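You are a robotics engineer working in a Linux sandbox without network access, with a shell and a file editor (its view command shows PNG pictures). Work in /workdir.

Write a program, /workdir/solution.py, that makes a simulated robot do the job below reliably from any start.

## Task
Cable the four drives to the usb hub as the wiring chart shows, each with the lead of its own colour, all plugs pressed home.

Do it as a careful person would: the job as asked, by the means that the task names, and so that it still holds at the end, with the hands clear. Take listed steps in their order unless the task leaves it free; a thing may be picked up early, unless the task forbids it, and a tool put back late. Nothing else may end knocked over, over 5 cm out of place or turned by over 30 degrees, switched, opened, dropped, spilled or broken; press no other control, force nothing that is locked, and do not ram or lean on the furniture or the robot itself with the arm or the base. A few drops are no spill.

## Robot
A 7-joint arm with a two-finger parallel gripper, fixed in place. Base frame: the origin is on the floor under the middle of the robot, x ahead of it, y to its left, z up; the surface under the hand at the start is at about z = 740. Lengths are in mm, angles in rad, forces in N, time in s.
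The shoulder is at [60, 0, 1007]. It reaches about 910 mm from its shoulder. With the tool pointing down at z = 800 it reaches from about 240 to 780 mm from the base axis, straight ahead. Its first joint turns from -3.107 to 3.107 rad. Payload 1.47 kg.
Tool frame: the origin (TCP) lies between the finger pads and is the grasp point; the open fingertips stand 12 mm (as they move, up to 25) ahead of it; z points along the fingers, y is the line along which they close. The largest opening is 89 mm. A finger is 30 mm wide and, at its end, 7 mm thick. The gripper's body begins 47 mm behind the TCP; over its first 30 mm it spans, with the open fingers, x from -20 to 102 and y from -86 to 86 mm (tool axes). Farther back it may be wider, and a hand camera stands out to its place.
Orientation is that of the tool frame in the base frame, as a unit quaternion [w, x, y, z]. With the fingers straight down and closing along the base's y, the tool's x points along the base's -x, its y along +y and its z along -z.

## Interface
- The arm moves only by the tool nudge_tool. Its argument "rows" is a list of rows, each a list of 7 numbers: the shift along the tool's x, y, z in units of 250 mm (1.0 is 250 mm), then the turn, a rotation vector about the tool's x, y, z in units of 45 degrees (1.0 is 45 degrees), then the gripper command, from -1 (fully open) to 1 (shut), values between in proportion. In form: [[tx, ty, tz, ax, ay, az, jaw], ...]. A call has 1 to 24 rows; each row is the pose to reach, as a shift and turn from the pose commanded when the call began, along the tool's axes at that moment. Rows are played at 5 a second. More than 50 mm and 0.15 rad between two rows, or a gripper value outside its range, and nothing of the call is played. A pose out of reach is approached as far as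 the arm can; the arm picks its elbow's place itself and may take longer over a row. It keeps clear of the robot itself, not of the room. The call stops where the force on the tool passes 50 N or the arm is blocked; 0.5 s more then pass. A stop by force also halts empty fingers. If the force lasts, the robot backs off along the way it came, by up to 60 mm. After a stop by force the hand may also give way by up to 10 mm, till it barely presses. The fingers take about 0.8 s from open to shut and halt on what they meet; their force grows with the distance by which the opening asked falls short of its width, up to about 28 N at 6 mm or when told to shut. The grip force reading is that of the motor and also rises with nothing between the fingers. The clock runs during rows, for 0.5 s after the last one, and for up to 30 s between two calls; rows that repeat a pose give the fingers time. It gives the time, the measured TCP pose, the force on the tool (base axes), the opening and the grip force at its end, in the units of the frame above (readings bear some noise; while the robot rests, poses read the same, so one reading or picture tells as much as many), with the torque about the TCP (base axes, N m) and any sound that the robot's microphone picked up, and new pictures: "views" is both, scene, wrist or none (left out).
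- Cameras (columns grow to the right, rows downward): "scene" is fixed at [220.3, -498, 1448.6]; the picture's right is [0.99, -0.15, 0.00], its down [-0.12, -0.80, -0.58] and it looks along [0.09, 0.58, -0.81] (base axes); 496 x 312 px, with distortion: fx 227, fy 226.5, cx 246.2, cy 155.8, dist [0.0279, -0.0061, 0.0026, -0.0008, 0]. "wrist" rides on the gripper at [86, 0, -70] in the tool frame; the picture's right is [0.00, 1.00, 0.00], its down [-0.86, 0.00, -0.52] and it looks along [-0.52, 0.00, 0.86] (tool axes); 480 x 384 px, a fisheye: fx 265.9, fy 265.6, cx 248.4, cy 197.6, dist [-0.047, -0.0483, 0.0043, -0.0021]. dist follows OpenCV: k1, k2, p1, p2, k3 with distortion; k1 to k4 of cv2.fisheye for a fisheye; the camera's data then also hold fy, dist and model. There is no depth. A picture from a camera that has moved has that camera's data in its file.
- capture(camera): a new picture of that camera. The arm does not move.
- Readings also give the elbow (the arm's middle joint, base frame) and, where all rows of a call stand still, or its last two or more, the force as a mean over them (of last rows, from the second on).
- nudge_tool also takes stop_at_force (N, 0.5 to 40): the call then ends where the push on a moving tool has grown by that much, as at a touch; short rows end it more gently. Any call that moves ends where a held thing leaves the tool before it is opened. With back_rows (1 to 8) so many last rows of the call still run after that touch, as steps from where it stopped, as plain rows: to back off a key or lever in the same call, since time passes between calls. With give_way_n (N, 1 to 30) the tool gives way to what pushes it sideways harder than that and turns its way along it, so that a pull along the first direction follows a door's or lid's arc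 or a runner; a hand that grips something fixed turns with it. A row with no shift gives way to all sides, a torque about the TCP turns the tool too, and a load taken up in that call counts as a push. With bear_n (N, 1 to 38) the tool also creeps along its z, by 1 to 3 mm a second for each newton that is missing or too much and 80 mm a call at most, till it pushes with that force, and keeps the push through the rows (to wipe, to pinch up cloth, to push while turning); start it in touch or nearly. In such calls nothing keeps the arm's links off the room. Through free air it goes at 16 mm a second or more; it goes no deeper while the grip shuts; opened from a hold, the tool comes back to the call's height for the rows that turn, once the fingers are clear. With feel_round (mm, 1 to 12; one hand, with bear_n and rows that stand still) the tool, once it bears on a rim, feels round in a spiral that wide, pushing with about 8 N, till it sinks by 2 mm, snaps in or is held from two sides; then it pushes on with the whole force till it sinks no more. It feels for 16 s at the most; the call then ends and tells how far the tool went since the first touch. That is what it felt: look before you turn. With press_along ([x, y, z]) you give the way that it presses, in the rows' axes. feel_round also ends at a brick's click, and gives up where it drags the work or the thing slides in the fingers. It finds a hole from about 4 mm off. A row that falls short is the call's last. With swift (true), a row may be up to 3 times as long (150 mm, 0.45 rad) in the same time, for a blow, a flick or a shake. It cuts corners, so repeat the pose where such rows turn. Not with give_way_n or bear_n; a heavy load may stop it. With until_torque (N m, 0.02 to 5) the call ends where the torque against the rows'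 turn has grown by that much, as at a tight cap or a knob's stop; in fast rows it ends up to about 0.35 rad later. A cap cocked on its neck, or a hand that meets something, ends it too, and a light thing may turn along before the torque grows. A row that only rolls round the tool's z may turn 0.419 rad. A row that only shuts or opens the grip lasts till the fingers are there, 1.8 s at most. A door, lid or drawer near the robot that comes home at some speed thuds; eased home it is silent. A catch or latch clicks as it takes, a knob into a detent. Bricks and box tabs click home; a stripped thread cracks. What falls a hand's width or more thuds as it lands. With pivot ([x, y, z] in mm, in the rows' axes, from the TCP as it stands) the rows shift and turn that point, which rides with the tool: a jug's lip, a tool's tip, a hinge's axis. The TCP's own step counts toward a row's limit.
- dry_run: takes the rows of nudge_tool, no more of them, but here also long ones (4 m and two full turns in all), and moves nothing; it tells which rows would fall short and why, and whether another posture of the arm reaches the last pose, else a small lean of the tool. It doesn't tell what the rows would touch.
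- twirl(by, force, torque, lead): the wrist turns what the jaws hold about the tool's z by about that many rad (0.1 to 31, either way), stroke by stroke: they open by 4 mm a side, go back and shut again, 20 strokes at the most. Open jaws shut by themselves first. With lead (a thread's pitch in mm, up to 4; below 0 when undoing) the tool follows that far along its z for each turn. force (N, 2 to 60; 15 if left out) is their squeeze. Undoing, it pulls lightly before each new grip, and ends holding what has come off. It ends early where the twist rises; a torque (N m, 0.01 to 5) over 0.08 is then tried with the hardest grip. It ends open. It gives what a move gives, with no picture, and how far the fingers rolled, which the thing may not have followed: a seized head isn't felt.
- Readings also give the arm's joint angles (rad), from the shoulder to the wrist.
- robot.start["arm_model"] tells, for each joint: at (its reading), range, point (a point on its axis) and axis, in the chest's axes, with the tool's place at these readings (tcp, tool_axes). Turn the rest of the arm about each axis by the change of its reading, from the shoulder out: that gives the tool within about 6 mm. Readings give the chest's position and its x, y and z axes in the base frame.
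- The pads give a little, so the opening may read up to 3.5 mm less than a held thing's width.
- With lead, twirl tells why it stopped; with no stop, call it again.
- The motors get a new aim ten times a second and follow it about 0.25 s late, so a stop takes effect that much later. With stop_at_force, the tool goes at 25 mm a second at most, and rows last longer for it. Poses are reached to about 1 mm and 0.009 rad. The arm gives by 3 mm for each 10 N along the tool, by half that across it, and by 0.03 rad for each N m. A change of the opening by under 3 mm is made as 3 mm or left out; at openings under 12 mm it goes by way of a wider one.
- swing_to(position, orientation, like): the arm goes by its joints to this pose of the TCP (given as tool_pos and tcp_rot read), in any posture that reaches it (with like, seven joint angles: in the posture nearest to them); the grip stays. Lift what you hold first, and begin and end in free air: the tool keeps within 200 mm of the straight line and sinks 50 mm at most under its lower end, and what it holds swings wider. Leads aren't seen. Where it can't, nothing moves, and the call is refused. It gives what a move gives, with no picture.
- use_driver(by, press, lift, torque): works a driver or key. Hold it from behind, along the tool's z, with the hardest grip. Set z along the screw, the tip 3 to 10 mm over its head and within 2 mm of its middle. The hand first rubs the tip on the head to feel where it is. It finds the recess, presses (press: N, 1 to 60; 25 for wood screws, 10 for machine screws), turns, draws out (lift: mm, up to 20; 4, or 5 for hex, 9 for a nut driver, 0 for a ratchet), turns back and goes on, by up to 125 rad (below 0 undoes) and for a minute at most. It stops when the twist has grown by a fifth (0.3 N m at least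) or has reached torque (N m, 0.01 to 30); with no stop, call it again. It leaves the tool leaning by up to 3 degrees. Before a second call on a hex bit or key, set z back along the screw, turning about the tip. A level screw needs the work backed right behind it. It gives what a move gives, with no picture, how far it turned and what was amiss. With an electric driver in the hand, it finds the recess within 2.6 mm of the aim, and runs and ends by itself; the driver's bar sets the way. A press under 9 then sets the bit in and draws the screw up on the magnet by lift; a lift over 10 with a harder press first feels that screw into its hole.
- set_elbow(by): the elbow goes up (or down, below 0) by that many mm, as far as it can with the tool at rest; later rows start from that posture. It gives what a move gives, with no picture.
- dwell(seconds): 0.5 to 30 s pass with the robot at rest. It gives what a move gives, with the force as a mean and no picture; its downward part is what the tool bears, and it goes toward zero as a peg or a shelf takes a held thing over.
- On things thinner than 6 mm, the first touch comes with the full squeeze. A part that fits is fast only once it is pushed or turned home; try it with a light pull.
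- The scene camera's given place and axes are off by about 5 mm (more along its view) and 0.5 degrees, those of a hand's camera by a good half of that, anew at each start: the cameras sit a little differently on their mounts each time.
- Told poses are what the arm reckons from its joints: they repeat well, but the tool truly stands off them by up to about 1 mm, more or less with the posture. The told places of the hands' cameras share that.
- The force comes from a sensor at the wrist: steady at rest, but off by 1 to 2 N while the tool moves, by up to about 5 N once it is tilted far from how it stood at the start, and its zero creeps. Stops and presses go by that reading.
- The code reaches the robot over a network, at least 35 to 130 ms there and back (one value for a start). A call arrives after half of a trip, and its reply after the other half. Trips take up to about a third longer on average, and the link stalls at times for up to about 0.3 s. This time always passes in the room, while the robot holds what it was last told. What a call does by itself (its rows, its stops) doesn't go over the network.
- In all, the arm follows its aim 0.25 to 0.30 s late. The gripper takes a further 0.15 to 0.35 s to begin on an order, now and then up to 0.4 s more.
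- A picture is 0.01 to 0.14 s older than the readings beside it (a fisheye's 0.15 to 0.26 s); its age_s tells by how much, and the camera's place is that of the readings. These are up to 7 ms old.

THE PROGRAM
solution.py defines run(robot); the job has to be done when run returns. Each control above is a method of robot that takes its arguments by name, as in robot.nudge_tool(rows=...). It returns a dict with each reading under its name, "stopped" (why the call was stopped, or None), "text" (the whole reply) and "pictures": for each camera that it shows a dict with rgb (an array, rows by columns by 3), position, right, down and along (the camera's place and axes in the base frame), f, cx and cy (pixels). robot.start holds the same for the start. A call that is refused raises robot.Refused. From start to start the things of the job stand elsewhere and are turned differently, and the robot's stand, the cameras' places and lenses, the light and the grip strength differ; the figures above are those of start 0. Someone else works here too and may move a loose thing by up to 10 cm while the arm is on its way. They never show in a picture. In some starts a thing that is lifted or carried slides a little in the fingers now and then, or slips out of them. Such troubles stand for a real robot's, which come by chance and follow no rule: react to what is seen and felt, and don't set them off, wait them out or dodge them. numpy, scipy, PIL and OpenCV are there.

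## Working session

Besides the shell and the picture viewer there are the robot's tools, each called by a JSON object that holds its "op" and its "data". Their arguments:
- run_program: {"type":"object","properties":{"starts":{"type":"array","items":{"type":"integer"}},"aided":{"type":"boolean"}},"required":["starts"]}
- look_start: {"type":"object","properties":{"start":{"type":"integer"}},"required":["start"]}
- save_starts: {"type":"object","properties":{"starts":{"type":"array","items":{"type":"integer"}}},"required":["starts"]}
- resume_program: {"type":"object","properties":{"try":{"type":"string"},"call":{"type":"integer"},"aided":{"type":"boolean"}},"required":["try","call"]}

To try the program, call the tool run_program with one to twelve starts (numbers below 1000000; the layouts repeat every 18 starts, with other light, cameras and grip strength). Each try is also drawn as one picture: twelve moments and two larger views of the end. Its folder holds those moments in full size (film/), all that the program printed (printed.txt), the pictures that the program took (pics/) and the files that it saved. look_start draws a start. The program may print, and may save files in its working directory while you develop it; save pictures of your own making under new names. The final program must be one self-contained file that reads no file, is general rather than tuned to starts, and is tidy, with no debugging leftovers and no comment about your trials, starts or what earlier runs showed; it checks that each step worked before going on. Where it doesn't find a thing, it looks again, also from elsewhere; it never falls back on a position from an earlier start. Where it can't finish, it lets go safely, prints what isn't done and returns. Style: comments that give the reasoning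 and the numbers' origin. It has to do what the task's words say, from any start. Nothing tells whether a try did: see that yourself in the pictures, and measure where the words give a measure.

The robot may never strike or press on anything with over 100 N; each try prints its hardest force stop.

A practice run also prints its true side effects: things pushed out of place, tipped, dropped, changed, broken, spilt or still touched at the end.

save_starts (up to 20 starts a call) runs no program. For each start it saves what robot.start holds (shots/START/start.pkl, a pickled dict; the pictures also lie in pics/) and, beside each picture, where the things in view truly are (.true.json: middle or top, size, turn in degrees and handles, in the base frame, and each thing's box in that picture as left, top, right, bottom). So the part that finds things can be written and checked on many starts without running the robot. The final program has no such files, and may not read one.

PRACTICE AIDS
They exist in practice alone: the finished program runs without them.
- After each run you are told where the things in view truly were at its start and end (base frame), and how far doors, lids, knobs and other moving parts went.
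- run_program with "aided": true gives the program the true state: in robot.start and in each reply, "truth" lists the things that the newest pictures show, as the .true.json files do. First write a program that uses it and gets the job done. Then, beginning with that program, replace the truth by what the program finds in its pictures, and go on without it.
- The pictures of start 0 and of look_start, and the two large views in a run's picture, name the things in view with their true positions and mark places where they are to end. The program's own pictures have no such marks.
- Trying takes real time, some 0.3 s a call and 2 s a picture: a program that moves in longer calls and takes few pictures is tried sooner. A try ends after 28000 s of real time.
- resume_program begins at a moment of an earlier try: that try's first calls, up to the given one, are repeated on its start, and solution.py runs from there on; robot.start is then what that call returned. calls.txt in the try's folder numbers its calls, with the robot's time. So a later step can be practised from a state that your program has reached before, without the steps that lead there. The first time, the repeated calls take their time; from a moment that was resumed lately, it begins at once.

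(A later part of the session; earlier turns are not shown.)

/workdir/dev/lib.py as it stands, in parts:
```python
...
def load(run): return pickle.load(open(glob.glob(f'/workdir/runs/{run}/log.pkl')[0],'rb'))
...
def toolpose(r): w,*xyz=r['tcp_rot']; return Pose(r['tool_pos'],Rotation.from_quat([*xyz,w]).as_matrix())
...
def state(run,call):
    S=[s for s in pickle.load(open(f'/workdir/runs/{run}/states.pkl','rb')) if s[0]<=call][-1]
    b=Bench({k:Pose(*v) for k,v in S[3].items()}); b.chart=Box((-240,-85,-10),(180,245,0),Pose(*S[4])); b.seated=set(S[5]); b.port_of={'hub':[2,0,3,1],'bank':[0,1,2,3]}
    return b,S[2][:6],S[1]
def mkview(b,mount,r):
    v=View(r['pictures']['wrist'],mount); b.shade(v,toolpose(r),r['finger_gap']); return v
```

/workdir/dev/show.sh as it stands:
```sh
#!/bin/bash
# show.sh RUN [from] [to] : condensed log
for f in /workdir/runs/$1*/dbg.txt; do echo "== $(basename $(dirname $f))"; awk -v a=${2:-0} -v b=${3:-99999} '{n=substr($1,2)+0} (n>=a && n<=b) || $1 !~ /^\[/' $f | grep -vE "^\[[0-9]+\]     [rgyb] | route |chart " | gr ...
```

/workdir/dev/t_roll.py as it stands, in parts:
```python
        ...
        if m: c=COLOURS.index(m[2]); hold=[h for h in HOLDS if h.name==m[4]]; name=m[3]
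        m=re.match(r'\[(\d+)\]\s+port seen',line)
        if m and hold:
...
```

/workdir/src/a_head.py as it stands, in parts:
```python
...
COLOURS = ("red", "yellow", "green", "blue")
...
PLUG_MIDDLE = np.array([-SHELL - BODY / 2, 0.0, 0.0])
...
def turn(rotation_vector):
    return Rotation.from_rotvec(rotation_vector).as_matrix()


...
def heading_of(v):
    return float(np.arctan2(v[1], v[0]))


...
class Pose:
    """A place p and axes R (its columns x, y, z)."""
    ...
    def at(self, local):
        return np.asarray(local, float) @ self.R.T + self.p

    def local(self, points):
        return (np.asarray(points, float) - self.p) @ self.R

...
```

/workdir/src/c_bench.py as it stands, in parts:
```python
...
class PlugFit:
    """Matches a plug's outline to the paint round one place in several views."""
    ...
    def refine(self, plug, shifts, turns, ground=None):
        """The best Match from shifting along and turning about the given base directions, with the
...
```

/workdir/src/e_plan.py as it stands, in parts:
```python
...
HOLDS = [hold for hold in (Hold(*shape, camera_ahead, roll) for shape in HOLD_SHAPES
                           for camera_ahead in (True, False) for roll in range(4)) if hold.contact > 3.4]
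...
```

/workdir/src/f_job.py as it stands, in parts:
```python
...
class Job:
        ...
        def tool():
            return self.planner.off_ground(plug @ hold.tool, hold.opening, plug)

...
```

```bash
cd /workdir && cat dev/lib.py dev/pk.py dev/fake.py dev/resume.py dev/x1.py dev/ed.py | cut -c1-220; ls runs | tr '\n' ' '
```

```text
import glob,pickle,time,sys
for f in sorted(glob.glob('/workdir/src/*.py')): exec(compile(open(f).read(),f,'exec'))
np.set_printoptions(precision=1,suppress=True,linewidth=200,legacy='1.25')
def load(run): return pickle.load(open(glob.glob(f'/workdir/runs/{run}/log.pkl')[0],'rb'))
def draw_box(im,v,b,col,sc=1):
    c=b.corners()
    for i in range(8):
        for k in (1,2,4):
            if not i&k:
                p=v.project(np.linspace(c[i],c[i|k],12)); p=p[p[:,0]>-500]
                if len(p)>1: cv2.polylines(im,[(((p+.5)*sc-.5)*16).astype(np.int32)],False,col,1,cv2.LINE_AA,4)
def big(v,sc): return cv2.resize(np.ascontiguousarray(v.rgb[:,:,::-1]),None,fx=sc,fy=sc,interpolation=cv2.INTER_CUBIC)
def mosaic(ims,cols):
    h=max(i.shape[0] for i in ims); w=max(i.shape[1] for i in ims)
    out=np.zeros((h*((len(ims)+cols-1)//cols),w*cols,3),np.uint8)
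    for k,i in enumerate(ims): out[k//cols*h:k//cols*h+i.shape[0],k%cols*w:k%cols*w+i.shape[1]]=i
    cv2.imwrite('/workdir/v/m.png',out)
def things(L):
    T={}
    for n,r in L:
        for t in r.get('truth',[]): T[t['name']]=t
    return T
def tpose(t): return Pose.flat([*t['centre'][:2],740],np.radians(t['yaw']))
VERB=False
def DBG(*a):
    if VERB: print(*a)
def toolpose(r): w,*xyz=r['tcp_rot']; return Pose(r['tool_pos'],Rotation.from_quat([*xyz,w]).as_matrix())
def perr(plug,truth,c):
    T=[t for t in truth if t['name']==COLOURS[c]+' usb plug']; m=plug.at([-22,0,0])
    t=min(T,key=lambda t:np.linalg.norm(t['centre']-m))
    return f"{COLOURS[c][0]} d{m-t['centre']} yaw{(np.degrees(heading_of(plug.y))-t['yaw']+90)%180-90:.0f} dip{np.degrees(np.arcsin(-plug.x[2])):.0f}/{90-t['tilt']} roll{np.degrees(np.arcsin(plug.y[2])):.0f}"
def DBG2(*a): DBG(*a)
def state(run,call):
    S=[s for s in pickle.load(open(f'/workdir/runs/{run}/states.pkl','rb')) if s[0]<=call][-1]
    b=Bench({k:Pose(*v) for k,v in S[3].items()}); b.chart=Box((-240,-85,-10),(180,245,0),Pose(*S[4])); b.seated=set(S[5]); b.port_of={'hub':[2,0,3,1],'bank':[0,1,2,3]}
    return b,S[2][:6],S[1]
def mkview(b,mount,r):
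    v=View(r['pictures']['wrist'],mount); b.shade(v,toolpose(r),r['finger_gap']); return v
# pk.py glob minpecks : insertions with many pecks
import sys,glob,re
for f in sorted(glob.glob(f'/workdir/runs/{sys.argv[1]}*/dbg.txt')):
    for blk in re.split(r'(?m)^(?=\[\d+\] DO )',open(f).read())[1:]:
        L=[re.sub(r'\s+',' ',l).replace('[ ','[') for l in blk.split('\n')]; n=sum(' peck ' in l for l in L)
        if n>=int(sys.argv[2]):
            w=L[0].split(); g=[l for l in L if 'gripped' in l][0].split('gripped')[1]; c=[l for l in L if 'close' in l][-1].split('] ')[-1]; p=[l for l in L if 'port seen' in l][0].split('seen')[1]
            tr=[l.split('true')[1] for l in L if re.match(r'\[\d+\] true',l)]; t=[l.split('touch ')[1] for l in L if ' touch ' in l]
            print(f.split('/')[-2][9:],w[0],w[2][0]+w[3][0],w[4],f'p{n}','|',c,'|',g,'|',p.replace(' dip90 roll0','').replace(' dip90 roll-0',''),'|',t[0].split(']')[0].split()[-1] if t else '',tr[0] if tr else '')
# smoke test: replays a survey, then runs advance() against a kinematic dummy
exec(open('/workdir/dev/lib.py').read()); exec(open('/workdir/dev/s1.py').read())
run_,call=sys.argv[1],int(sys.argv[2]); L=load(run_); b,mount,k=state(run_,call); VERB=False
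V=[mkview(b,mount,r) for n,r in L[k-6:k]]; b.note_prints(V); t=time.time(); b.update(V,False); print('update',time.time()-t); VERB=True
st=pickle.load(open(f"shots/{int(run_.split('start')[1])%18}/start.pkl",'rb'))
class R: start=st
j=Job(R); j.bench=b; j.planner=Planner(j.kinematics,b)
for c in range(4): print(COLOURS[c],[(b.site.local(p.at(PLUG_MIDDLE)).round(),perr(p,[t for n,r in L[k-6:k] for t in r['truth']],c)) for p in b.plugs[c]])
def stop(*a,**k): print('take',a[1:3],time.time()-t); sys.exit()
j.take=stop; t=time.time(); j.advance()

def restore(robot, run, call, jaw):
    import pickle
    st = pickle.load(open(f"/workdir/shots/{int(run.split('start')[1]) % 18}/start.pkl", 'rb'))
    try: st = pickle.load(open(f'/workdir/runs/{run}/start.pkl', 'rb'))
    except Exception: pass
    robot.start = dict(robot.start); robot.start.setdefault('arm_model', st['arm_model'])
    job = Job(robot); job.arm.jaw = jaw
    S = [s for s in pickle.load(open(f'/workdir/runs/{run}/states.pkl', 'rb')) if s[0] <= call][-1]
    job.mount = S[2]; job.set_rows({k: Pose(*v) for k, v in S[3].items()}); b = job.bench
    b.chart = Box((-240, -85, -10), (180, 245, 0), Pose(*S[4])); b.seated = S[5]; b.port_of = {'hub': [2, 0, 3, 1], 'bank': [0, 1, 2, 3]}
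    return job
def TRUE(tag, c, near):
    T = [t for t in SPY.capture(camera='wrist')['truth'] if t['name'] == COLOURS[c] + ' usb plug']
    t = min(T, key=lambda t: np.linalg.norm(t['centre'] - near.p)); print(tag, near.local(t['centre']) - [0, 0, 22], 'tilt', t['tilt'], 'yaw', t['yaw'], SPY.last['force'], SPY.last['finger_gap'])
exec(open('/workdir/dev/resume.py').read())
def run(robot):
    job=restore(robot,'019_start0',230,1.0); port=job.bench.port(3,'hub'); hold=[h for h in HOLDS if h.name=='N0/4b0'][0]
    tool=job.arm.pose.shifted(-UP*35)
    for offset in PECKS[:5]:
        tilt = turn(-port.y * offset[0] / 80); DBG('peck',offset)
        ok=job.peck(hold, port, Pose(port.at([*offset, 0]) + tilt @ (tool.p - port.p), tilt @ tool.R))
        DBG(DBG_HELD(standing(port),3))
        if ok: break
def sub(f,*pairs):
    f='/workdir/src/'+f; s=open(f).read()
    for a,b in zip(pairs[::2],pairs[1::2]):
        assert a in s,(f,a); s=s.replace(a,b)
    open(f,'w').write(s)
def between(f,a,b,new):
    f='/workdir/src/'+f; s=open(f).read(); i=s.index(a); j=s.index(b,i) if b else len(s); open(f,'w').write(s[:i]+new+s[j:])
002_start4 003_start4 004_start4 005_start4 006_start4 007_start4 008_start4 009_start4 010_start4 011_start1 011_start11 011_start17 012_start17 012_start4 013_start4 014_start17 015_start0 015_start1 015_start11 015_start2 015_start3 015_start5 015_start6 015_start8 016_start8 017_start8 018_start8 019_start0 019_start2 019_start3 019_start8 020_start0 021_start0 021_start17 021_start2 021_start3 021_start7 021_start8 022_start0 022_start1 022_start10 022_start11 022_start16 022_start4 022_start5 022_start6 022_start7 022_start9 
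```

```bash
cd /workdir && dev/show.sh 022_start9 253 300 | head -40; cat dev/pics.py | cut -c1-200
```

```text
== 022_start9
[253] SURVEY t 321.5 hub [214. 372.6 788.6] -46.4 bank [314.9 467.4 830.6] ['bb', 'bh', 'yb']
[253] choices -6.8 yh-36 N22/15a0; -3.5 yh-36 None; 5.0 gh283 N0/4b0; 5.8 gb-71 None; 6.2 gh283 None; 7.3 gb283 None;
[253] DO yellow hub N22/15a0 direct way -1
[257] close 0.94 err[0.3 -0.5 1.2] tdip31 dip28 roll0
[259] close 0.95 err[0. -0.5 1. ] tdip31 dip28 roll0
[261] close 0.94 err[0.4 -0.6 1.2] tdip31 dip28 roll0
[266] close 0.94 err[-0.1 -0.5 1. ] tdip31 dip28 roll0
[271] gripped 6.0 true[0.1 0.6 -1. ] tilt59 yaw1
[277] port seen 0.7 [-0.7 0.6 0. ] held err[0.1 0.1 1.6] tdip87 dip90 roll-0
[277] peck 0 0 0
[282] touch [-0.5 -0.3 -2.3] free [-0.8 -1.3 -0.6]
[283] 12 sink 0.5 [0.5 -2.3 10.8] 5.5 False
[286] true[-6.4 -0.3 -0.1] tilt2 yaw10
[286] peck 2.5 0 0
[289] touch [0.2 -0. -1. ] free [-0.8 -1.3 -0.3]
[291] 12 sink 0.3 [-0.8 -0.6 14.3] 6.0 False
[294] true[-6.4 0.5 2. ] tilt4 yaw10
[294] peck -2.5 0 0
[299] touch [-0.4 0.1 -1.2] free [-0.8 -1.1 -0.5]
[300] 12 sink 0.0 [-0.5 -2.1 10.6] 5.5 False
# pics.py scale cols crop RUN:n,n RUN:n ...
exec(open('/workdir/dev/lib.py').read())
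sc,cols=float(sys.argv[1]),int(sys.argv[2]); crop=[int(v) for v in sys.argv[3].split(',')] if sys.argv[3]!='-' else None; ims=[]
for spec in sys.argv[4:]:
    run,ns=spec.split(':'); L=load(run)
    for n in ns.split(','):
        a,b=(n.split('-')*2)[:2]
        for k,r in L:
            if int(a)<=int(k)<=int(b):
                im=np.ascontiguousarray(list(r['pictures'].values())[0]['rgb'][:,:,::-1])
                if crop: im=im[crop[1]:crop[3],crop[0]:crop[2]]
                im=cv2.resize(im,None,fx=sc,fy=sc,interpolation=cv2.INTER_CUBIC); cv2.putText(im,run[9:]+':'+k,(5,20),0,0.6,(0,0,255),2); ims.append(im)
mosaic(ims,cols)
```

```bash
cd /workdir && export OMP_NUM_THREADS=1; cat > dev/ih_data.py <<'E'
# dataset of in-hand pictures: hold, picture at hover, truth
exec(open('/workdir/dev/lib.py').read())
import re
D=[]
for f in sorted(glob.glob('/workdir/runs/02[1-9]*/dbg.txt')):
    run=f.split('/')[-2]
    try: L=dict(load(run))
    except Exception: continue
    for blk in re.split(r'(?m)^(?=\[\d+\] DO )',open(f).read())[1:]:
        w=blk.split('\n')[0].split(); m=re.search(r'\[(\d+)\]\s+port seen',blk)
        if not m: continue
        n=m.group(1); g=re.search(r'\[(\d+)\]\s+gripped',blk).group(1); c=COLOURS.index(w[2]); hold=[h for h in HOLDS if h.name==w[4]]
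        if not hold or n not in L: continue
        b,mount,_=state(run,int(n)); r=L[n]
        D.append(dict(run=run,n=n,c=c,name=w[3],hold=w[4],r=r,g=L.get(g),mount=mount,pecks=blk.count(' peck '),ok='TROUBLE' not in blk.split('SURVEY')[0]))
pickle.dump(D,open('/tmp/ih.pkl','wb'))
for d in D:
    hold=[h for h in HOLDS if h.name==d['hold']][0]; near=toolpose(d['r'])@hold.plug
    T=[t for t in d['r']['truth'] if t['name']==COLOURS[d['c']]+' usb plug']
    if not T: continue
    t=min(T,key=lambda t:np.linalg.norm(t['centre']-near.p)); y=(t['yaw']-np.degrees(heading_of(near.y))+90)%180-90
    if d['pecks']>1 or abs(y)>4: print(d['run'],d['n'],COLOURS[d['c']][0]+d['name'][0],d['hold'],'p',d['pecks'],d['ok'],near.local(t['centre'])+[22,0,0],'tilt',t['tilt'],'yaw',round(y))
print(len(D))
E
python3 dev/ih_data.py
```

```text
021_start0 149 bh N45/21b0 p 3 False [5.3 2.1 2. ] tilt 6 yaw 3
021_start0 463 gh N52/4a0 p 3 True [ 0.5 -0.1  0.4] tilt 2 yaw 1
021_start0 573 rb N0/4a0 p 13 False [ 2.3 -0.2  6.5] tilt 20 yaw 3
021_start17 91 bb N58/4a0 p 13 False [2.3 0.4 0.1] tilt 3 yaw -4
021_start17 384 yb N58/4a0 p 1 True [ 2.3 -0.2  0.8] tilt 2 yaw -12
021_start17 759 gb N45/21a0 p 3 True [ 3.   0.2 -1.3] tilt 3 yaw 5
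021_start2 92 bb N58/4a0 p 2 True [-0.9 -0.9 -0.8] tilt 0 yaw -1
021_start2 755 gb N30/18a0 p 13 False [43.3 -2.7  0. ] tilt 8 yaw -1
021_start8 471 rh N58/4a0 p 13 False [ 1.3 -0.1 -1. ] tilt 0 yaw -1
021_start8 850 rh N45/21a0 p 3 False [ 2.1 -1.9 -2.3] tilt 5 yaw -1
022_start0 203 yb N58/4a0 p 3 True [-0.3  0.6 -0.3] tilt 1 yaw 0
022_start0 504 rb N58/4a0 p 3 True [-0.5 -0.3  1. ] tilt 0 yaw 0
022_start1 269 yh N38/20a0 p 9 True [-0.4 -0.2 -0.7] tilt 2 yaw 1
022_start1 552 rb B50/7a3 p 5 True [-0.8  0.1 -0.5] tilt 2 yaw -1
022_start10 88 bb N58/4a0 p 1 True [-0.  -0.1  0.3] tilt 2 yaw -7
022_start10 444 rh N58/4a3 p 9 False [0.8 1.  1.3] tilt 4 yaw 19
022_start10 678 gh N22/15a0 p 1 True [ 0.1 -0.1  0.8] tilt 1 yaw 4
022_start10 929 rh N30/18b0 p 2 False [ 1.1  0.3 -1.9] tilt 6 yaw 2
022_start10 1116 rh N58/4a1 p 9 False [-0.1  0.2 -0.3] tilt 2 yaw 3
022_start11 319 gh N0/4b0 p 3 True [ 1.9 -0.3  0.5] tilt 2 yaw -2
022_start11 391 gb N68/8a0 p 9 False [-0.6 -0.7 -1.2] tilt 3 yaw 19
022_start16 94 bb N58/4a0 p 2 True [-0.5 -0.6  0.5] tilt 2 yaw -8
022_start16 493 rb N58/4a0 p 1 True [-0.7  0.2  0.7] tilt 2 yaw 8
022_start16 612 rh N38/20a0 p 9 False [-0.6  1.4 -0.7] tilt 4 yaw 40
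022_start4 226 yb N45/4a0 p 3 True [-0.1  1.1  0.9] tilt 2 yaw 0
022_start5 427 rh N58/4a0 p 9 False [ 0.4  0.3 -0.9] tilt 2 yaw 9
022_start5 559 rh N52/4a0 p 7 False [-0.7  0.7 -2. ] tilt 9 yaw 26
022_start5 825 rh N58/4a2 p 9 False [1.1 0.7 2.2] tilt 3 yaw 21
022_start5 959 rh N52/4a2 p 3 False [0.5 1.  3.2] tilt 5 yaw 3
022_start6 303 yh N38/20a0 p 9 False [-0.5  0.4  0.5] tilt 2 yaw -24
022_start6 428 yh N60/24a0 p 9 False [ 2.  -1.8 -3.4] tilt 5 yaw 75
022_start6 566 yh N22/15a3 p 1 True [-0.3 -1.8 -0.1] tilt 1 yaw 8
022_start6 748 gh N0/4b0 p 9 False [0.5 0.1 1.2] tilt 6 yaw -8
022_start6 1045 rb N68/8a3 p 1 True [ 1.8 -2.  -0.5] tilt 0 yaw 7
022_start7 223 yb N52/4a0 p 1 True [-0.8 -0.5 -0.8] tilt 1 yaw 5
022_start7 836 gb N58/4a0 p 9 False [-0.5  0.4 -0.9] tilt 1 yaw 19
022_start7 972 gb N68/8a2 p 9 False [0.2 1.5 3.5] tilt 4 yaw 2
022_start9 205 yb N52/4a0 p 3 True [-0.2  0.7  0.6] tilt 3 yaw 2
022_start9 277 yh N22/15a0 p 9 False [-0.2 -0.1 -0.8] tilt 3 yaw 8
022_start9 576 rb N0/4b0 p 5 True [ 0.6 -0.2  0.7] tilt 0 yaw 0
129
```

```bash
cd /workdir && export OMP_NUM_THREADS=1; dev/show.sh 022_start9 300 366 | grep -vE "touch" | head -40; python3 dev/pics.py 2 4 150,150,350,350 022_start9:277 022_start6:303 022_start7:836 022_start5:427 022_start16:612 022_start16:94 022_start4:226 022_start1:269
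```

```text
== 022_start9
[300] 12 sink 0.0 [-0.5 -2.1 10.6] 5.5 False
[303] true[-6.4 -0.3 -1.5] tilt1 yaw11
[303] peck 0 2.2 0
[308] 12 sink 0.1 [0.5 -2.4 10.7] 5.5 False
[311] true[-6.4 2.6 -0.1] tilt2 yaw12
[311] peck 0 -2.2 0
[318] 12 sink 0.1 [-0.6 0.2 14.5] 6.0 False
[321] true[-6.4 -1.7 -0. ] tilt2 yaw14
[321] peck 0 0 9
[326] 12 sink 0.2 [0.8 -2.2 11.2] 5.5 False
[329] true[-6.4 0.5 0.6] tilt2 yaw23
[329] peck 0 0 -9
[336] 12 sink 0.7 [0.5 -2.3 14. ] 5.5 False
[339] true[-6.4 1.2 -0.1] tilt2 yaw8
[339] peck 5 0 0
[346] 12 sink 0.4 [0.7 -2.7 14.4] 5.5 False
[349] true[-6.4 0.5 3.4] tilt6 yaw18
[349] peck -5 0 0
[356] 12 sink 0.1 [0.2 -1.1 15.2] 5.5 False
[359] true[-7.4 0.4 -3.6] tilt2 yaw19
[365] TROUBLE the yellow plug did not go home 
```

View /workdir/v/m.png

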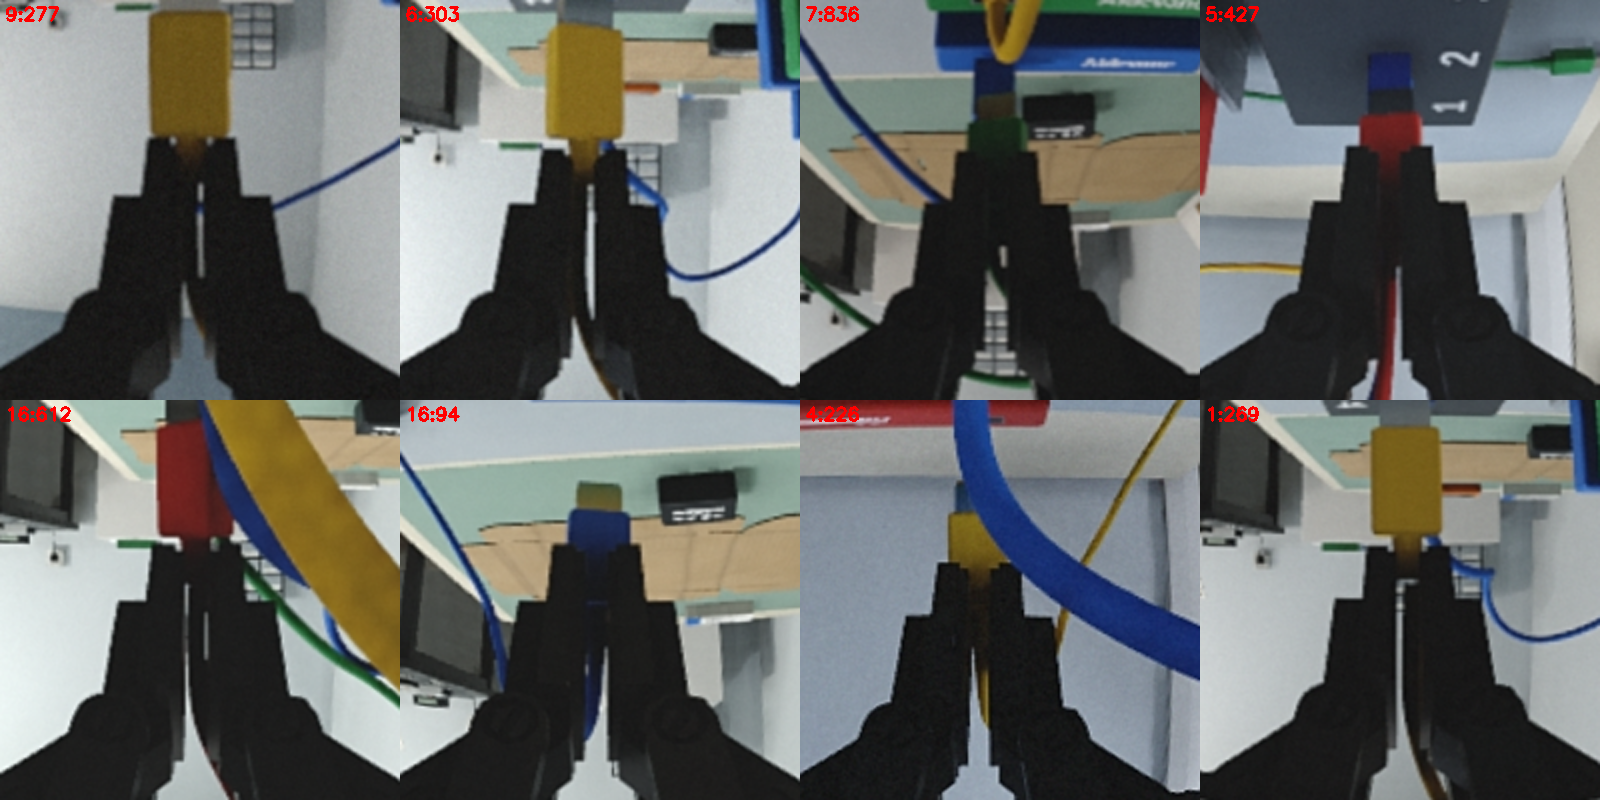

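```bash
cd /workdir && export OMP_NUM_THREADS=1; sed -n 1,95p src/b_view.py; cat > dev/ih.py <<'E'
exec(open('/workdir/dev/lib.py').read())
D=pickle.load(open('/tmp/ih.pkl','rb')); E=[]; ims=[]
for d in D:
    hold=[h for h in HOLDS if h.name==d['hold']][0]; tool=toolpose(d['r']); near=tool@hold.plug
    T=[t for t in d['r']['truth'] if t['name']==COLOURS[d['c']]+' usb plug']
    if not T or not hold.by_neck: continue
    t=min(T,key=lambda t:np.linalg.norm(t['centre']-near.p)); y=(t['yaw']-np.degrees(heading_of(near.y))+90)%180-90
    b,mount,_=state(d['run'],int(d['n'])); v=mkview(b,mount,d['r'])
    fit=PlugFit([v],d['c'],near.at(PLUG_MIDDLE))
    if not fit.windows: print('none',d['run'],d['n'],d['hold']); continue
    M=[]
    for r in (-40,-12,12,40):
        m=fit.refine(near@Pose(np.zeros(3),turn([np.radians(r),0,0])),[near.x,near.y],[near.x,near.z])
        M.append((round(m.overlap,3),round((np.degrees(heading_of(m.plug.y)-heading_of(near.y))+90)%180-90)))
    e=max(M)[1]; E.append((hold.lean,hold.camera_ahead,y,e))
    if abs(e-y)>5 or abs(y)>6: print(d['run'],d['n'],COLOURS[d['c']][0]+d['name'][0],d['hold'],'true',round(y),'est',e,M)
E=np.array(E); print(len(E),np.percentile(abs(E[:,2]-E[:,3]),[50,75,90]))
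E
python3 dev/ih.py | cut -c1-150 | tail -70
```

```text
# ---------------------------------------------------------------- pictures

class View:
    """One picture with its camera. `mount` corrects the told camera: a shift (mm) and a turn
    (mrad) in its own axes."""

    def __init__(self, picture, mount=np.zeros(6)):
        self.rgb = np.asarray(picture["rgb"])
        self.told = Pose(picture["position"], np.column_stack([picture[k] for k in ("right", "down", "along")]))
        self.focal = np.array([picture["f"], picture.get("fy", picture["f"])])
        self.centre = np.array([picture["cx"], picture["cy"]])
        self.dist = np.array(picture.get("dist", np.zeros(5)), float)
        self.fisheye = picture.get("model") == "fisheye"
        self.grey = self.rgb.astype(np.float32) @ np.float32([0.30, 0.59, 0.11])
        self.white = self.rgb.min(axis=2).astype(np.float32)
        self.paint, self.cable = colour_maps(self.rgb)
        self.depth = self.alike = None              # see Bench.shade
        self.remount(mount)

    def remount(self, mount):
        self.pose = self.told @ Pose(mount[:3], turn(mount[3:] / 1000))

    def _radius(self, angle):
        return angle * np.polyval([*self.dist[3::-1], 1.0], angle * angle)

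    def project(self, points):
        """Pixels of points; those outside the lens's field land far outside the picture."""
        x, y, z = np.moveaxis(self.pose.local(points), -1, 0)
        side = np.hypot(x, y) + 1e-9
        angle = np.arctan2(side, z)
        if self.fisheye:
            gain = self._radius(angle) / side
            u, v = x * gain, y * gain
        else:
            k1, k2, p1, p2, k3 = self.dist
            x, y = x / np.maximum(z, 1), y / np.maximum(z, 1)
            r2 = x * x + y * y
            gain = 1 + r2 * (k1 + r2 * (k2 + r2 * k3))
            u = x * gain + 2 * p1 * x * y + p2 * (r2 + 2 * x * x)
            v = y * gain + 2 * p2 * x * y + p1 * (r2 + 2 * y * y)
        pixels = np.stack([u, v], axis=-1) * self.focal + self.centre
        return np.where((angle < 1.05)[..., None], pixels, -1000.0)    # the fisheye's rim

    def rays(self, pixels):
        """Directions of the hand camera's pixels."""
        flat = (np.asarray(pixels, float) - self.centre) / self.focal
        angles = np.linspace(0, 1.25, 500)
        angle = np.interp(np.linalg.norm(flat, axis=-1), self._radius(angles), angles)[..., None]
        return np.concatenate([unit(flat) * np.sin(angle), np.cos(angle)], axis=-1) @ self.pose.R.T

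    def lookup(self, points):
        """Row and column of each point, and whether the camera has a free sight of it."""
        pixels = np.rint(self.project(points)).astype(int)
        inside = np.clip(pixels, 0, np.array(self.grey.shape[::-1]) - 1)
        row, column = inside[..., 1], inside[..., 0]
        nearer = np.linalg.norm(points - self.pose.p, axis=-1) < self.depth[row, column]
        return row, column, nearer & (pixels == inside).all(axis=-1)

    def pixel_size(self, point):
        return np.linalg.norm(point - self.pose.p) / self.focal[0]

    def flatten(self, image, plane, half_x, half_y, step):
        """`image` as it lies on the x-y plane of `plane`: columns along x, rows along y."""
        x, y = np.meshgrid(ticks(half_x, step), ticks(half_y, step))
        pixels = self.project(plane.at(np.stack([x, y, 0 * x], axis=-1))).astype(np.float32)
        return cv2.remap(image, pixels[..., 0], pixels[..., 1], cv2.INTER_LINEAR)


def ticks(half, step):
    n = int(round(half / step))
    return np.arange(-n, n + 1) * step


def colour_maps(rgb):
    """Two maps for each of COLOURS: how surely a pixel has that paint (0 to 1), and whether it may
    be cable. Both go by ratios of channels, which do not change in shade."""
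    darkest = rgb[::3, ::3].min(axis=2)
    haze = np.percentile(darkest[darkest > 3], 2)   # stray light, which the black fingers show
    image = np.maximum(rgb.astype(np.float32) - 0.6 * haze, 0) + 4     # 4 keeps the grain of black things colourless
    lit = image[::3, ::3][image[::3, ::3].min(axis=2) > 70]
    if len(lit):                                    # most of the room is grey: take out the cast
        image /= np.median(lit / lit.mean(axis=1, keepdims=True), axis=0) ** 0.7
    image = cv2.GaussianBlur(image, (0, 0), 0.5)
    glare = np.clip(image.max(axis=2) - 135, 0, 0.6 * image.min(axis=2))       # white light off a glossy face
    r, g, b = np.moveaxis(np.log(image - glare[..., None]), -1, 0)
    # Each bound lies midway between the plugs and the likest other thing (mat, card, floor).
    margins = (np.minimum(r - g - 0.55, r - b - 0.45),
               np.minimum(np.minimum(r, g) - b - 0.60, 2 * (0.45 - np.abs(r - g - 0.1))),
               np.minimum(1.5 * (g - (r + b) / 2 - 0.3), 2 * np.minimum(g - r - 0.15, g - b - 0.05)),
               np.minimum(b - r - 0.75, 2 * (b - g - 0.15)))
    paint = np.clip(0.5 + np.stack(margins, axis=-1) / 0.5, 0, 1).astype(np.float32)
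    # A cable is so thin that blur pales it: it counts where it is more tinted than its surroundings.
    tint = (r - (g + b) / 2) + 0.866j * (g - b)
    around = [cv2.medianBlur(np.uint8(np.clip(128 + 100 * part, 0, 255)), 21) / 100 - 1.28
              for part in (tint.real, tint.imag)]
022_start0 371 gh N52/4a0 true 0 est -56 [(0.688, 5), (0.685, 2), (0.682, 0), (0.74, -56)]
022_start1 93 bb N58/4a0 true -1 est 7 [(0.629, 56), (0.634, 7), (0.626, 4), (0.62, 2)]
022_start1 150 bh N45/4a0 true -1 est 25 [(0.582, 27), (0.584, 25), (0.584, -22), (0.583, -23)]
022_start1 213 yb N52/4a0 true 0 est -54 [(0.736, 5), (0.731, 5), (0.762, -7), (0.783, -54)]
022_start1 269 yh N38/20a0 true 1 est -11 [(0.87, 44), (0.875, 12), (0.878, -11), (0.87, -43)]
022_start1 408 rh N0/4b0 true 0 est -38 [(0.0, 45), (0.742, -3), (0.862, -32), (0.873, -38)]
022_start1 691 gb N52/4a0 true 0 est 57 [(0.665, 57), (0.593, 24), (0.511, -8), (0.594, -33)]
022_start10 88 bb N58/4a0 true -7 est 66 [(0.58, 66), (0.527, 4), (0.523, -1), (0.52, 0)]
022_start10 143 bh N45/21a0 true 0 est 6 [(0.862, 57), (0.882, 6), (0.883, 6), (0.87, -56)]
022_start10 207 yb N58/4a0 true 1 est 56 [(0.774, 56), (0.712, -4), (0.734, 2), (0.723, -59)]
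022_start10 260 yh N38/20a0 true 0 est 6 [(0.86, 54), (0.878, 6), (0.87, -4), (0.867, -51)]
022_start10 361 rb N58/4a0 true 1 est 18 [(0.552, 44), (0.556, 18), (0.551, 12), (0.548, 9)]
022_start10 444 rh N58/4a3 true 19 est 14 [(0.953, 14), (0.939, 11), (0.945, -13), (0.929, -11)]
022_start10 622 gb N58/4a0 true 1 est 61 [(0.667, 61), (0.625, 10), (0.623, 4), (0.62, -57)]
022_start10 678 gh N22/15a0 true 4 est -3 [(0.872, 59), (0.874, -3), (0.875, -3), (0.865, -56)]
022_start10 929 rh N30/18b0 true 2 est 24 [(0.0, 21), (0.0, 24), (0.0, -22), (0.0, -22)]
022_start10 1116 rh N58/4a1 true 3 est -3 [(0.955, -1), (0.95, -2), (0.956, -4), (0.956, -3)]
022_start10 1253 rh N60/24a1 true 3 est -5 [(0.96, 1), (0.96, 1), (0.962, -5), (0.962, -5)]
022_start11 95 bb N52/4a0 true -1 est -64 [(0.576, 56), (0.632, 6), (0.632, 1), (0.642, -64)]
022_start11 209 yb N52/4a0 true 0 est -9 [(0.629, -3), (0.633, -6), (0.638, -9), (0.638, -54)]
022_start11 263 yh N30/18a0 true 0 est 58 [(0.874, 58), (0.87, 1), (0.87, 1), (0.867, -58)]
022_start11 319 gh N0/4b0 true -2 est -26 [(0.388, 36), (0.408, 15), (0.528, -26), (0.0, -49)]
022_start11 391 gb N68/8a0 true 19 est -66 [(0.635, 27), (0.665, 9), (0.669, 4), (0.775, -66)]
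022_start11 850 rb N52/4a0 true -1 est -49 [(0.726, 3), (0.726, -1), (0.727, -8), (0.742, -49)]
022_start11 954 rh N48/8a0 true 0 est 6 [(0.745, 60), (0.76, 6), (0.755, 6), (0.758, -56)]
022_start16 94 bb N58/4a0 true -8 est -11 [(0.586, 10), (0.615, -4), (0.626, -9), (0.63, -11)]
022_start16 217 yb N52/4a0 true 1 est 8 [(0.67, 8), (0.666, 4), (0.666, 4), (0.642, -52)]
022_start16 335 gh N0/4b0 true 1 est 32 [(0.757, 32), (0.616, -7), (0.657, -26), (0.741, -32)]
022_start16 391 gb N45/21a0 true 1 est 58 [(0.768, 58), (0.763, 5), (0.759, -5), (0.732, -58)]
022_start16 493 rb N58/4a0 true 8 est -4 [(0.769, -1), (0.77, -3), (0.771, -4), (0.747, -50)]
022_start16 612 rh N38/20a0 true 40 est -56 [(0.8, 58), (0.794, 1), (0.795, -7), (0.812, -56)]
022_start16 1076 rh N45/21a0 true -1 est -50 [(0.846, 48), (0.849, 6), (0.856, -6), (0.86, -50)]
022_start4 159 bh N38/20a0 true -1 est -60 [(0.869, 56), (0.875, 2), (0.876, 3), (0.881, -60)]
022_start4 226 yb N45/4a0 true 0 est -36 [(0.728, 30), (0.712, 29), (0.739, -21), (0.741, -36)]
022_start4 300 yh N38/20a0 true 0 est -60 [(0.853, 55), (0.864, 3), (0.861, 2), (0.865, -60)]
022_start4 405 gb N58/4a0 true 1 est 66 [(0.687, 66), (0.66, 7), (0.658, 8), (0.657, -59)]
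022_start4 466 gh N0/4b0 true -1 est 48 [(0.0, 48), (0.0, -5), (0.0, -23), (0.0, -33)]
none 022_start4 575 N0/4b0
022_start4 803 rh N45/4a0 true 1 est -9 [(0.505, 51), (0.501, 2), (0.532, -9), (0.529, -56)]
022_start5 95 bb N58/4a0 true 0 est -10 [(0.618, 8), (0.636, -8), (0.639, -10), (0.631, -27)]
022_start5 189 bh N0/4b0 true 0 est 29 [(0.756, 29), (0.0, 25), (0.585, 3), (0.718, -38)]
022_start5 310 yh N30/18a0 true 1 est 56 [(0.886, 56), (0.886, 2), (0.886, 0), (0.88, -58)]
none 022_start5 367 N0/4b0
022_start5 427 rh N58/4a0 true 9 est 33 [(0.79, 33), (0.783, 16), (0.774, 9), (0.622, -17)]
022_start5 559 rh N52/4a0 true 26 est 57 [(0.739, 57), (0.706, 6), (0.703, 5), (0.655, -52)]
022_start5 758 gb N58/4a0 true 1 est 61 [(0.642, 61), (0.615, -10), (0.615, -12), (0.633, -52)]
022_start5 825 rh N58/4a2 true 21 est 23 [(0.714, 23), (0.714, 19), (0.711, 9), (0.699, -7)]
022_start5 959 rh N52/4a2 true 3 est -50 [(0.696, 57), (0.73, 3), (0.732, 3), (0.733, -50)]
022_start6 90 bb N58/4a0 true 1 est -70 [(0.625, 4), (0.616, -3), (0.628, -1), (0.747, -70)]
022_start6 202 yb N52/4a0 true 0 est -20 [(0.652, 18), (0.652, 7), (0.653, -18), (0.678, -20)]
022_start6 303 yh N38/20a0 true -24 est -13 [(0.896, 44), (0.901, 7), (0.907, -13), (0.906, -49)]
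022_start6 428 yh N60/24a0 true 75 est 75 [(0.857, 75), (0.736, -10), (0.73, -9), (0.732, -9)]
none 022_start6 566 N22/15a3
022_start6 669 gb N58/4a0 true 0 est 61 [(0.694, 61), (0.674, -8), (0.674, -9), (0.687, -51)]
022_start6 748 gh N0/4b0 true -8 est -57 [(0.462, -57), (0.417, -75), (0.398, -23), (0.394, -21)]
022_start6 992 rh N58/4a0 true 0 est -9 [(0.633, 10), (0.635, -7), (0.64, -9), (0.635, -59)]
022_start6 1045 rb N68/8a3 true 7 est 15 [(0.488, 31), (0.517, 18), (0.666, 15), (0.473, -26)]
022_start7 97 bb N0/4a0 true 0 est -10 [(0.808, 12), (0.811, 11), (0.816, -10), (0.812, -12)]
022_start7 223 yb N52/4a0 true 5 est -51 [(0.712, 0), (0.716, -2), (0.723, -5), (0.758, -51)]
022_start7 333 rh N58/4a0 true 1 est 47 [(0.433, 47), (0.433, 18), (0.432, 1), (0.421, -3)]
022_start7 702 gh N45/4a0 true 1 est 51 [(0.771, 51), (0.762, 15), (0.739, -4), (0.726, -40)]
022_start7 836 gb N58/4a0 true 19 est -50 [(0.619, 28), (0.617, 9), (0.636, -10), (0.642, -50)]
022_start7 972 gb N68/8a2 true 2 est -37 [(0.631, 21), (0.631, 19), (0.62, -3), (0.679, -37)]
022_start9 93 bb N58/4a0 true -1 est 62 [(0.582, 62), (0.55, 15), (0.548, 13), (0.547, -3)]
022_start9 144 bh N15/12b0 true 0 est 34 [(0.0, 34), (0.0, 22), (0.0, -27), (0.0, -31)]
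022_start9 277 yh N22/15a0 true 8 est -58 [(0.851, 56), (0.856, 4), (0.864, 4), (0.865, -58)]
022_start9 470 gh N0/4b0 true 1 est 39 [(0.735, 39), (0.698, 29), (0.588, 5), (0.579, 3)]
022_start9 521 gb N58/8a0 true 0 est 66 [(0.0, 66), (0.0, -2), (0.0, -39), (0.0, -74)]
none 022_start9 576 N0/4b0
124 [25.9 54.8 60.7]
```

```bash
cd /workdir && export OMP_NUM_THREADS=1; cat dev/push.py | cut -c1-250; python3 dev/push.py 022 | cut -c1-170 | head -110
```

```text
import sys,glob,re,numpy as np
np.set_printoptions(precision=1,suppress=True,linewidth=200)
good=[];bad=[]
for f in sorted(glob.glob(f'/workdir/runs/{sys.argv[1]}*/dbg.txt')):
    T={}
    for l in open(f.replace('dbg','trace')):
        m=re.match(r'(\d+) \w+ t=\S+ p=\[(.*?)\] F=\[(.*?)\] T=\[(.*?)\] gap=(\S+)',l); T[int(m[1])]=(np.array(eval(m[2])),np.array(eval(m[3])),float(m[5]),' snap' in l)
    txt=open(f).read().split('\n'); snaps=[]
    for i,l in enumerate(txt):
        m=re.match(r'\[(\d+)\]\s+touch \[(.*?)\] free \[(.*?)\]',l)
        if not m: continue
        a=int(m[1]); h=float(m[2].split()[2]); free=np.array(m[3].split(),float); j=i+1
        while 'sink' in txt[j+1]: j+=1
        if 'sink' not in txt[j]: continue
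        b=int(txt[j].split(']')[0][1:]); seq=[(round(T[a][0][2]-T[k][0][2],1),round((T[k][1]-free)[2]),round(np.hypot(*(T[k][1]-free)[:2])),round(T[k][2]-T[a][2],1)) for k in range(a+1,b+1) if k in T]
        seq=[tuple(map(float,s)) for s in seq]
        if T[b][3]: good.append((h,seq)); snaps.append(int(max([s[1] for s in seq[:-1]],default=0)))
        else: bad.append((f.split('/')[-2][9:],a,h,seq))
    print(f.split('/')[-2],snaps)
P=[0,5,25,50,75,95,100]
print('good n',len(good),'touch',np.percentile([g[0] for g in good],P))
for lo,hi in ((9,15),(15,24),(24,50)):
    S=np.array([(s[0],s[0]-h,s[2],s[3]) for h,q in good for s in q[:-1] if lo<=s[1]<hi]); print(lo,len(S),'sink',np.percentile(S[:,0],P),'depth',np.percentile(S[:,1],P),'lat',np.percentile(S[:,2],P[3:]),'gap',np.percentile(S[:,3],P[3:]))
    S=np.array([(s[0],s[0]-h,s[2],s[3]) for _,_,h,q in bad for s in q if lo<=s[1]<hi]); print(' bad',len(S),'sink',np.percentile(S[:,0],P),'depth',np.percentile(S[:,1],P),'lat',np.percentile(S[:,2],P[3:]),'gap',np.percentile(S[:,3],P[3:]))
print('final',np.percentile([q[-1][1] for h,q in good if q],P),np.percentile([q[-1][0]-h for h,q in good if q],P))
for r,a,h,q in bad:
    if max(s[1] for s in q)>26: print(r,a,h,str([s for s in q if s[1]>10][::2]).replace('.0','').replace(' ',''))
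022_start0 [21, 12, 11, 12, 13, 39]
022_start1 [11, 25, 22, 28, 22, 16, 22]
022_start10 [20, 23, 17, 22, 22, 20, 19, 16]
022_start11 [26, 18, 11, 12, 12, 12, 15]
022_start16 [29, 12, 22, 11, 26, 22, 18, 19]
022_start4 [21, 13, 22, 12, 22, 23, 13, 34]
022_start5 [12, 24, 14, 20, 13, 11]
022_start6 [11, 18, 16, 27, 19, 22, 25]
022_start7 [12, 21, 23, 22, 24, 25, 13]
022_start9 [12, 20, 23, 12, 14, 18, 10, 27]
good n 72 touch [-2.6 -2.1 -1.4 -1.  -0.4  0.8  3.5]
9 105 sink [0.1 1.5 2.  2.8 3.5 5.7 6.9] depth [1.  1.5 2.7 3.5 4.8 5.8 8.5] lat [1. 2. 3. 5.] gap [0.  0.  0.  0.4]
 bad 183 sink [-0.2  0.   0.1  0.2  0.4  1.1 17.8] depth [-1.  -0.3  0.7  1.2  1.8  3.3 18.8] lat [2.  3.  4.9 8. ] gap [0.  0.  0.4 0.6]
15 85 sink [1.4 2.  3.5 4.4 5.1 5.9 9.8] depth [1.6 2.6 4.2 5.1 5.7 6.5 9.1] lat [1. 2. 4. 5.] gap [0.  0.  0.  0.4]
 bad 44 sink [ 0.1  0.1  0.4  1.5  2.1  4.8 11.4] depth [ 0.   0.4  1.1  2.5  4.3  5.4 13.3] lat [ 4.   6.   6.9 10. ] gap [0.  0.4 0.6 0.6]
24 16 sink [ 2.2  4.2  5.   6.2  7.8  9.4 10.5] depth [3.2 4.6 5.8 6.6 7.2 7.8 7.9] lat [2.5 4.  4.2 5. ] gap [0.  0.1 0.5 0.6]
 bad 48 sink [ 0.2  0.4  1.2  3.2  5.2 10.9 12. ] depth [ 0.9  2.8  4.3  4.9  5.3 12.5 13.9] lat [ 7.   8.2 13.  17. ] gap [0.1 0.4 1.1 1.5]
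final [ 0.   9.6 12.  16.5 22.  26.9 37. ] [ 7.   8.2  9.4 10.1 10.8 11.6 12.4]
10 934 0.4 [(3,13,1,-0.6),(4.7,21,2,-1.6),(5.2,34,3,-1.6)]
5 430 -0.6 [(1.2,11,3,0),(1.9,23,4,0.4)]
5 607 -2.6 [(0.8,13,1,0.4),(1.8,22,4,0.4),(4.6,30,11,1.2),(7.8,35,17,1.5)]
5 972 -0.5 [(1.3,12,1,0),(1.9,21,5,0),(4.1,31,12,0.4)]
6 569 -1.1 [(1.3,11,3,0),(1.7,22,4,0),(8.7,23,3,0.4),(9.6,41,8,0.4)]
6 751 -0.0 [(1.2,16,3,0),(4.8,22,3,0.6),(5.3,40,5,0.6)]
6 775 -2.1 [(2.5,14,2,0),(2.7,34,6,0.6)]
6 827 -2.0 [(2,16,5,0.6),(2.5,35,7,0.6)]
7 986 1.4 [(2,15,4,0),(2.3,30,5,0),(4.3,31,6,0),(5.3,42,8,0)]
7 1001 -3.0 [(0.3,14,4,0),(0.4,31,7,0),(1.2,42,8,0.3)]
7 1014 -2.3 [(1.7,14,3,0),(1.8,29,7,0)]
7 1025 -4.1 [(0,14,5,0),(0.6,30,7,0.3),(0.9,38,8,0.3)]
7 1040 -4.5 [(0.4,15,6,0),(0.6,28,6,0),(0.9,43,9,0.3)]
7 1054 -1.6 [(3.3,13,4,0),(3.3,22,7,0),(3.6,30,6,0),(3.7,43,10,0)]
7 1070 -1.9 [(11.4,16,6,0),(11.7,32,10,0)]
7 1085 -4.2 [(0.3,14,5,0),(0.2,31,8,0),(0.4,43,11,0)]
```

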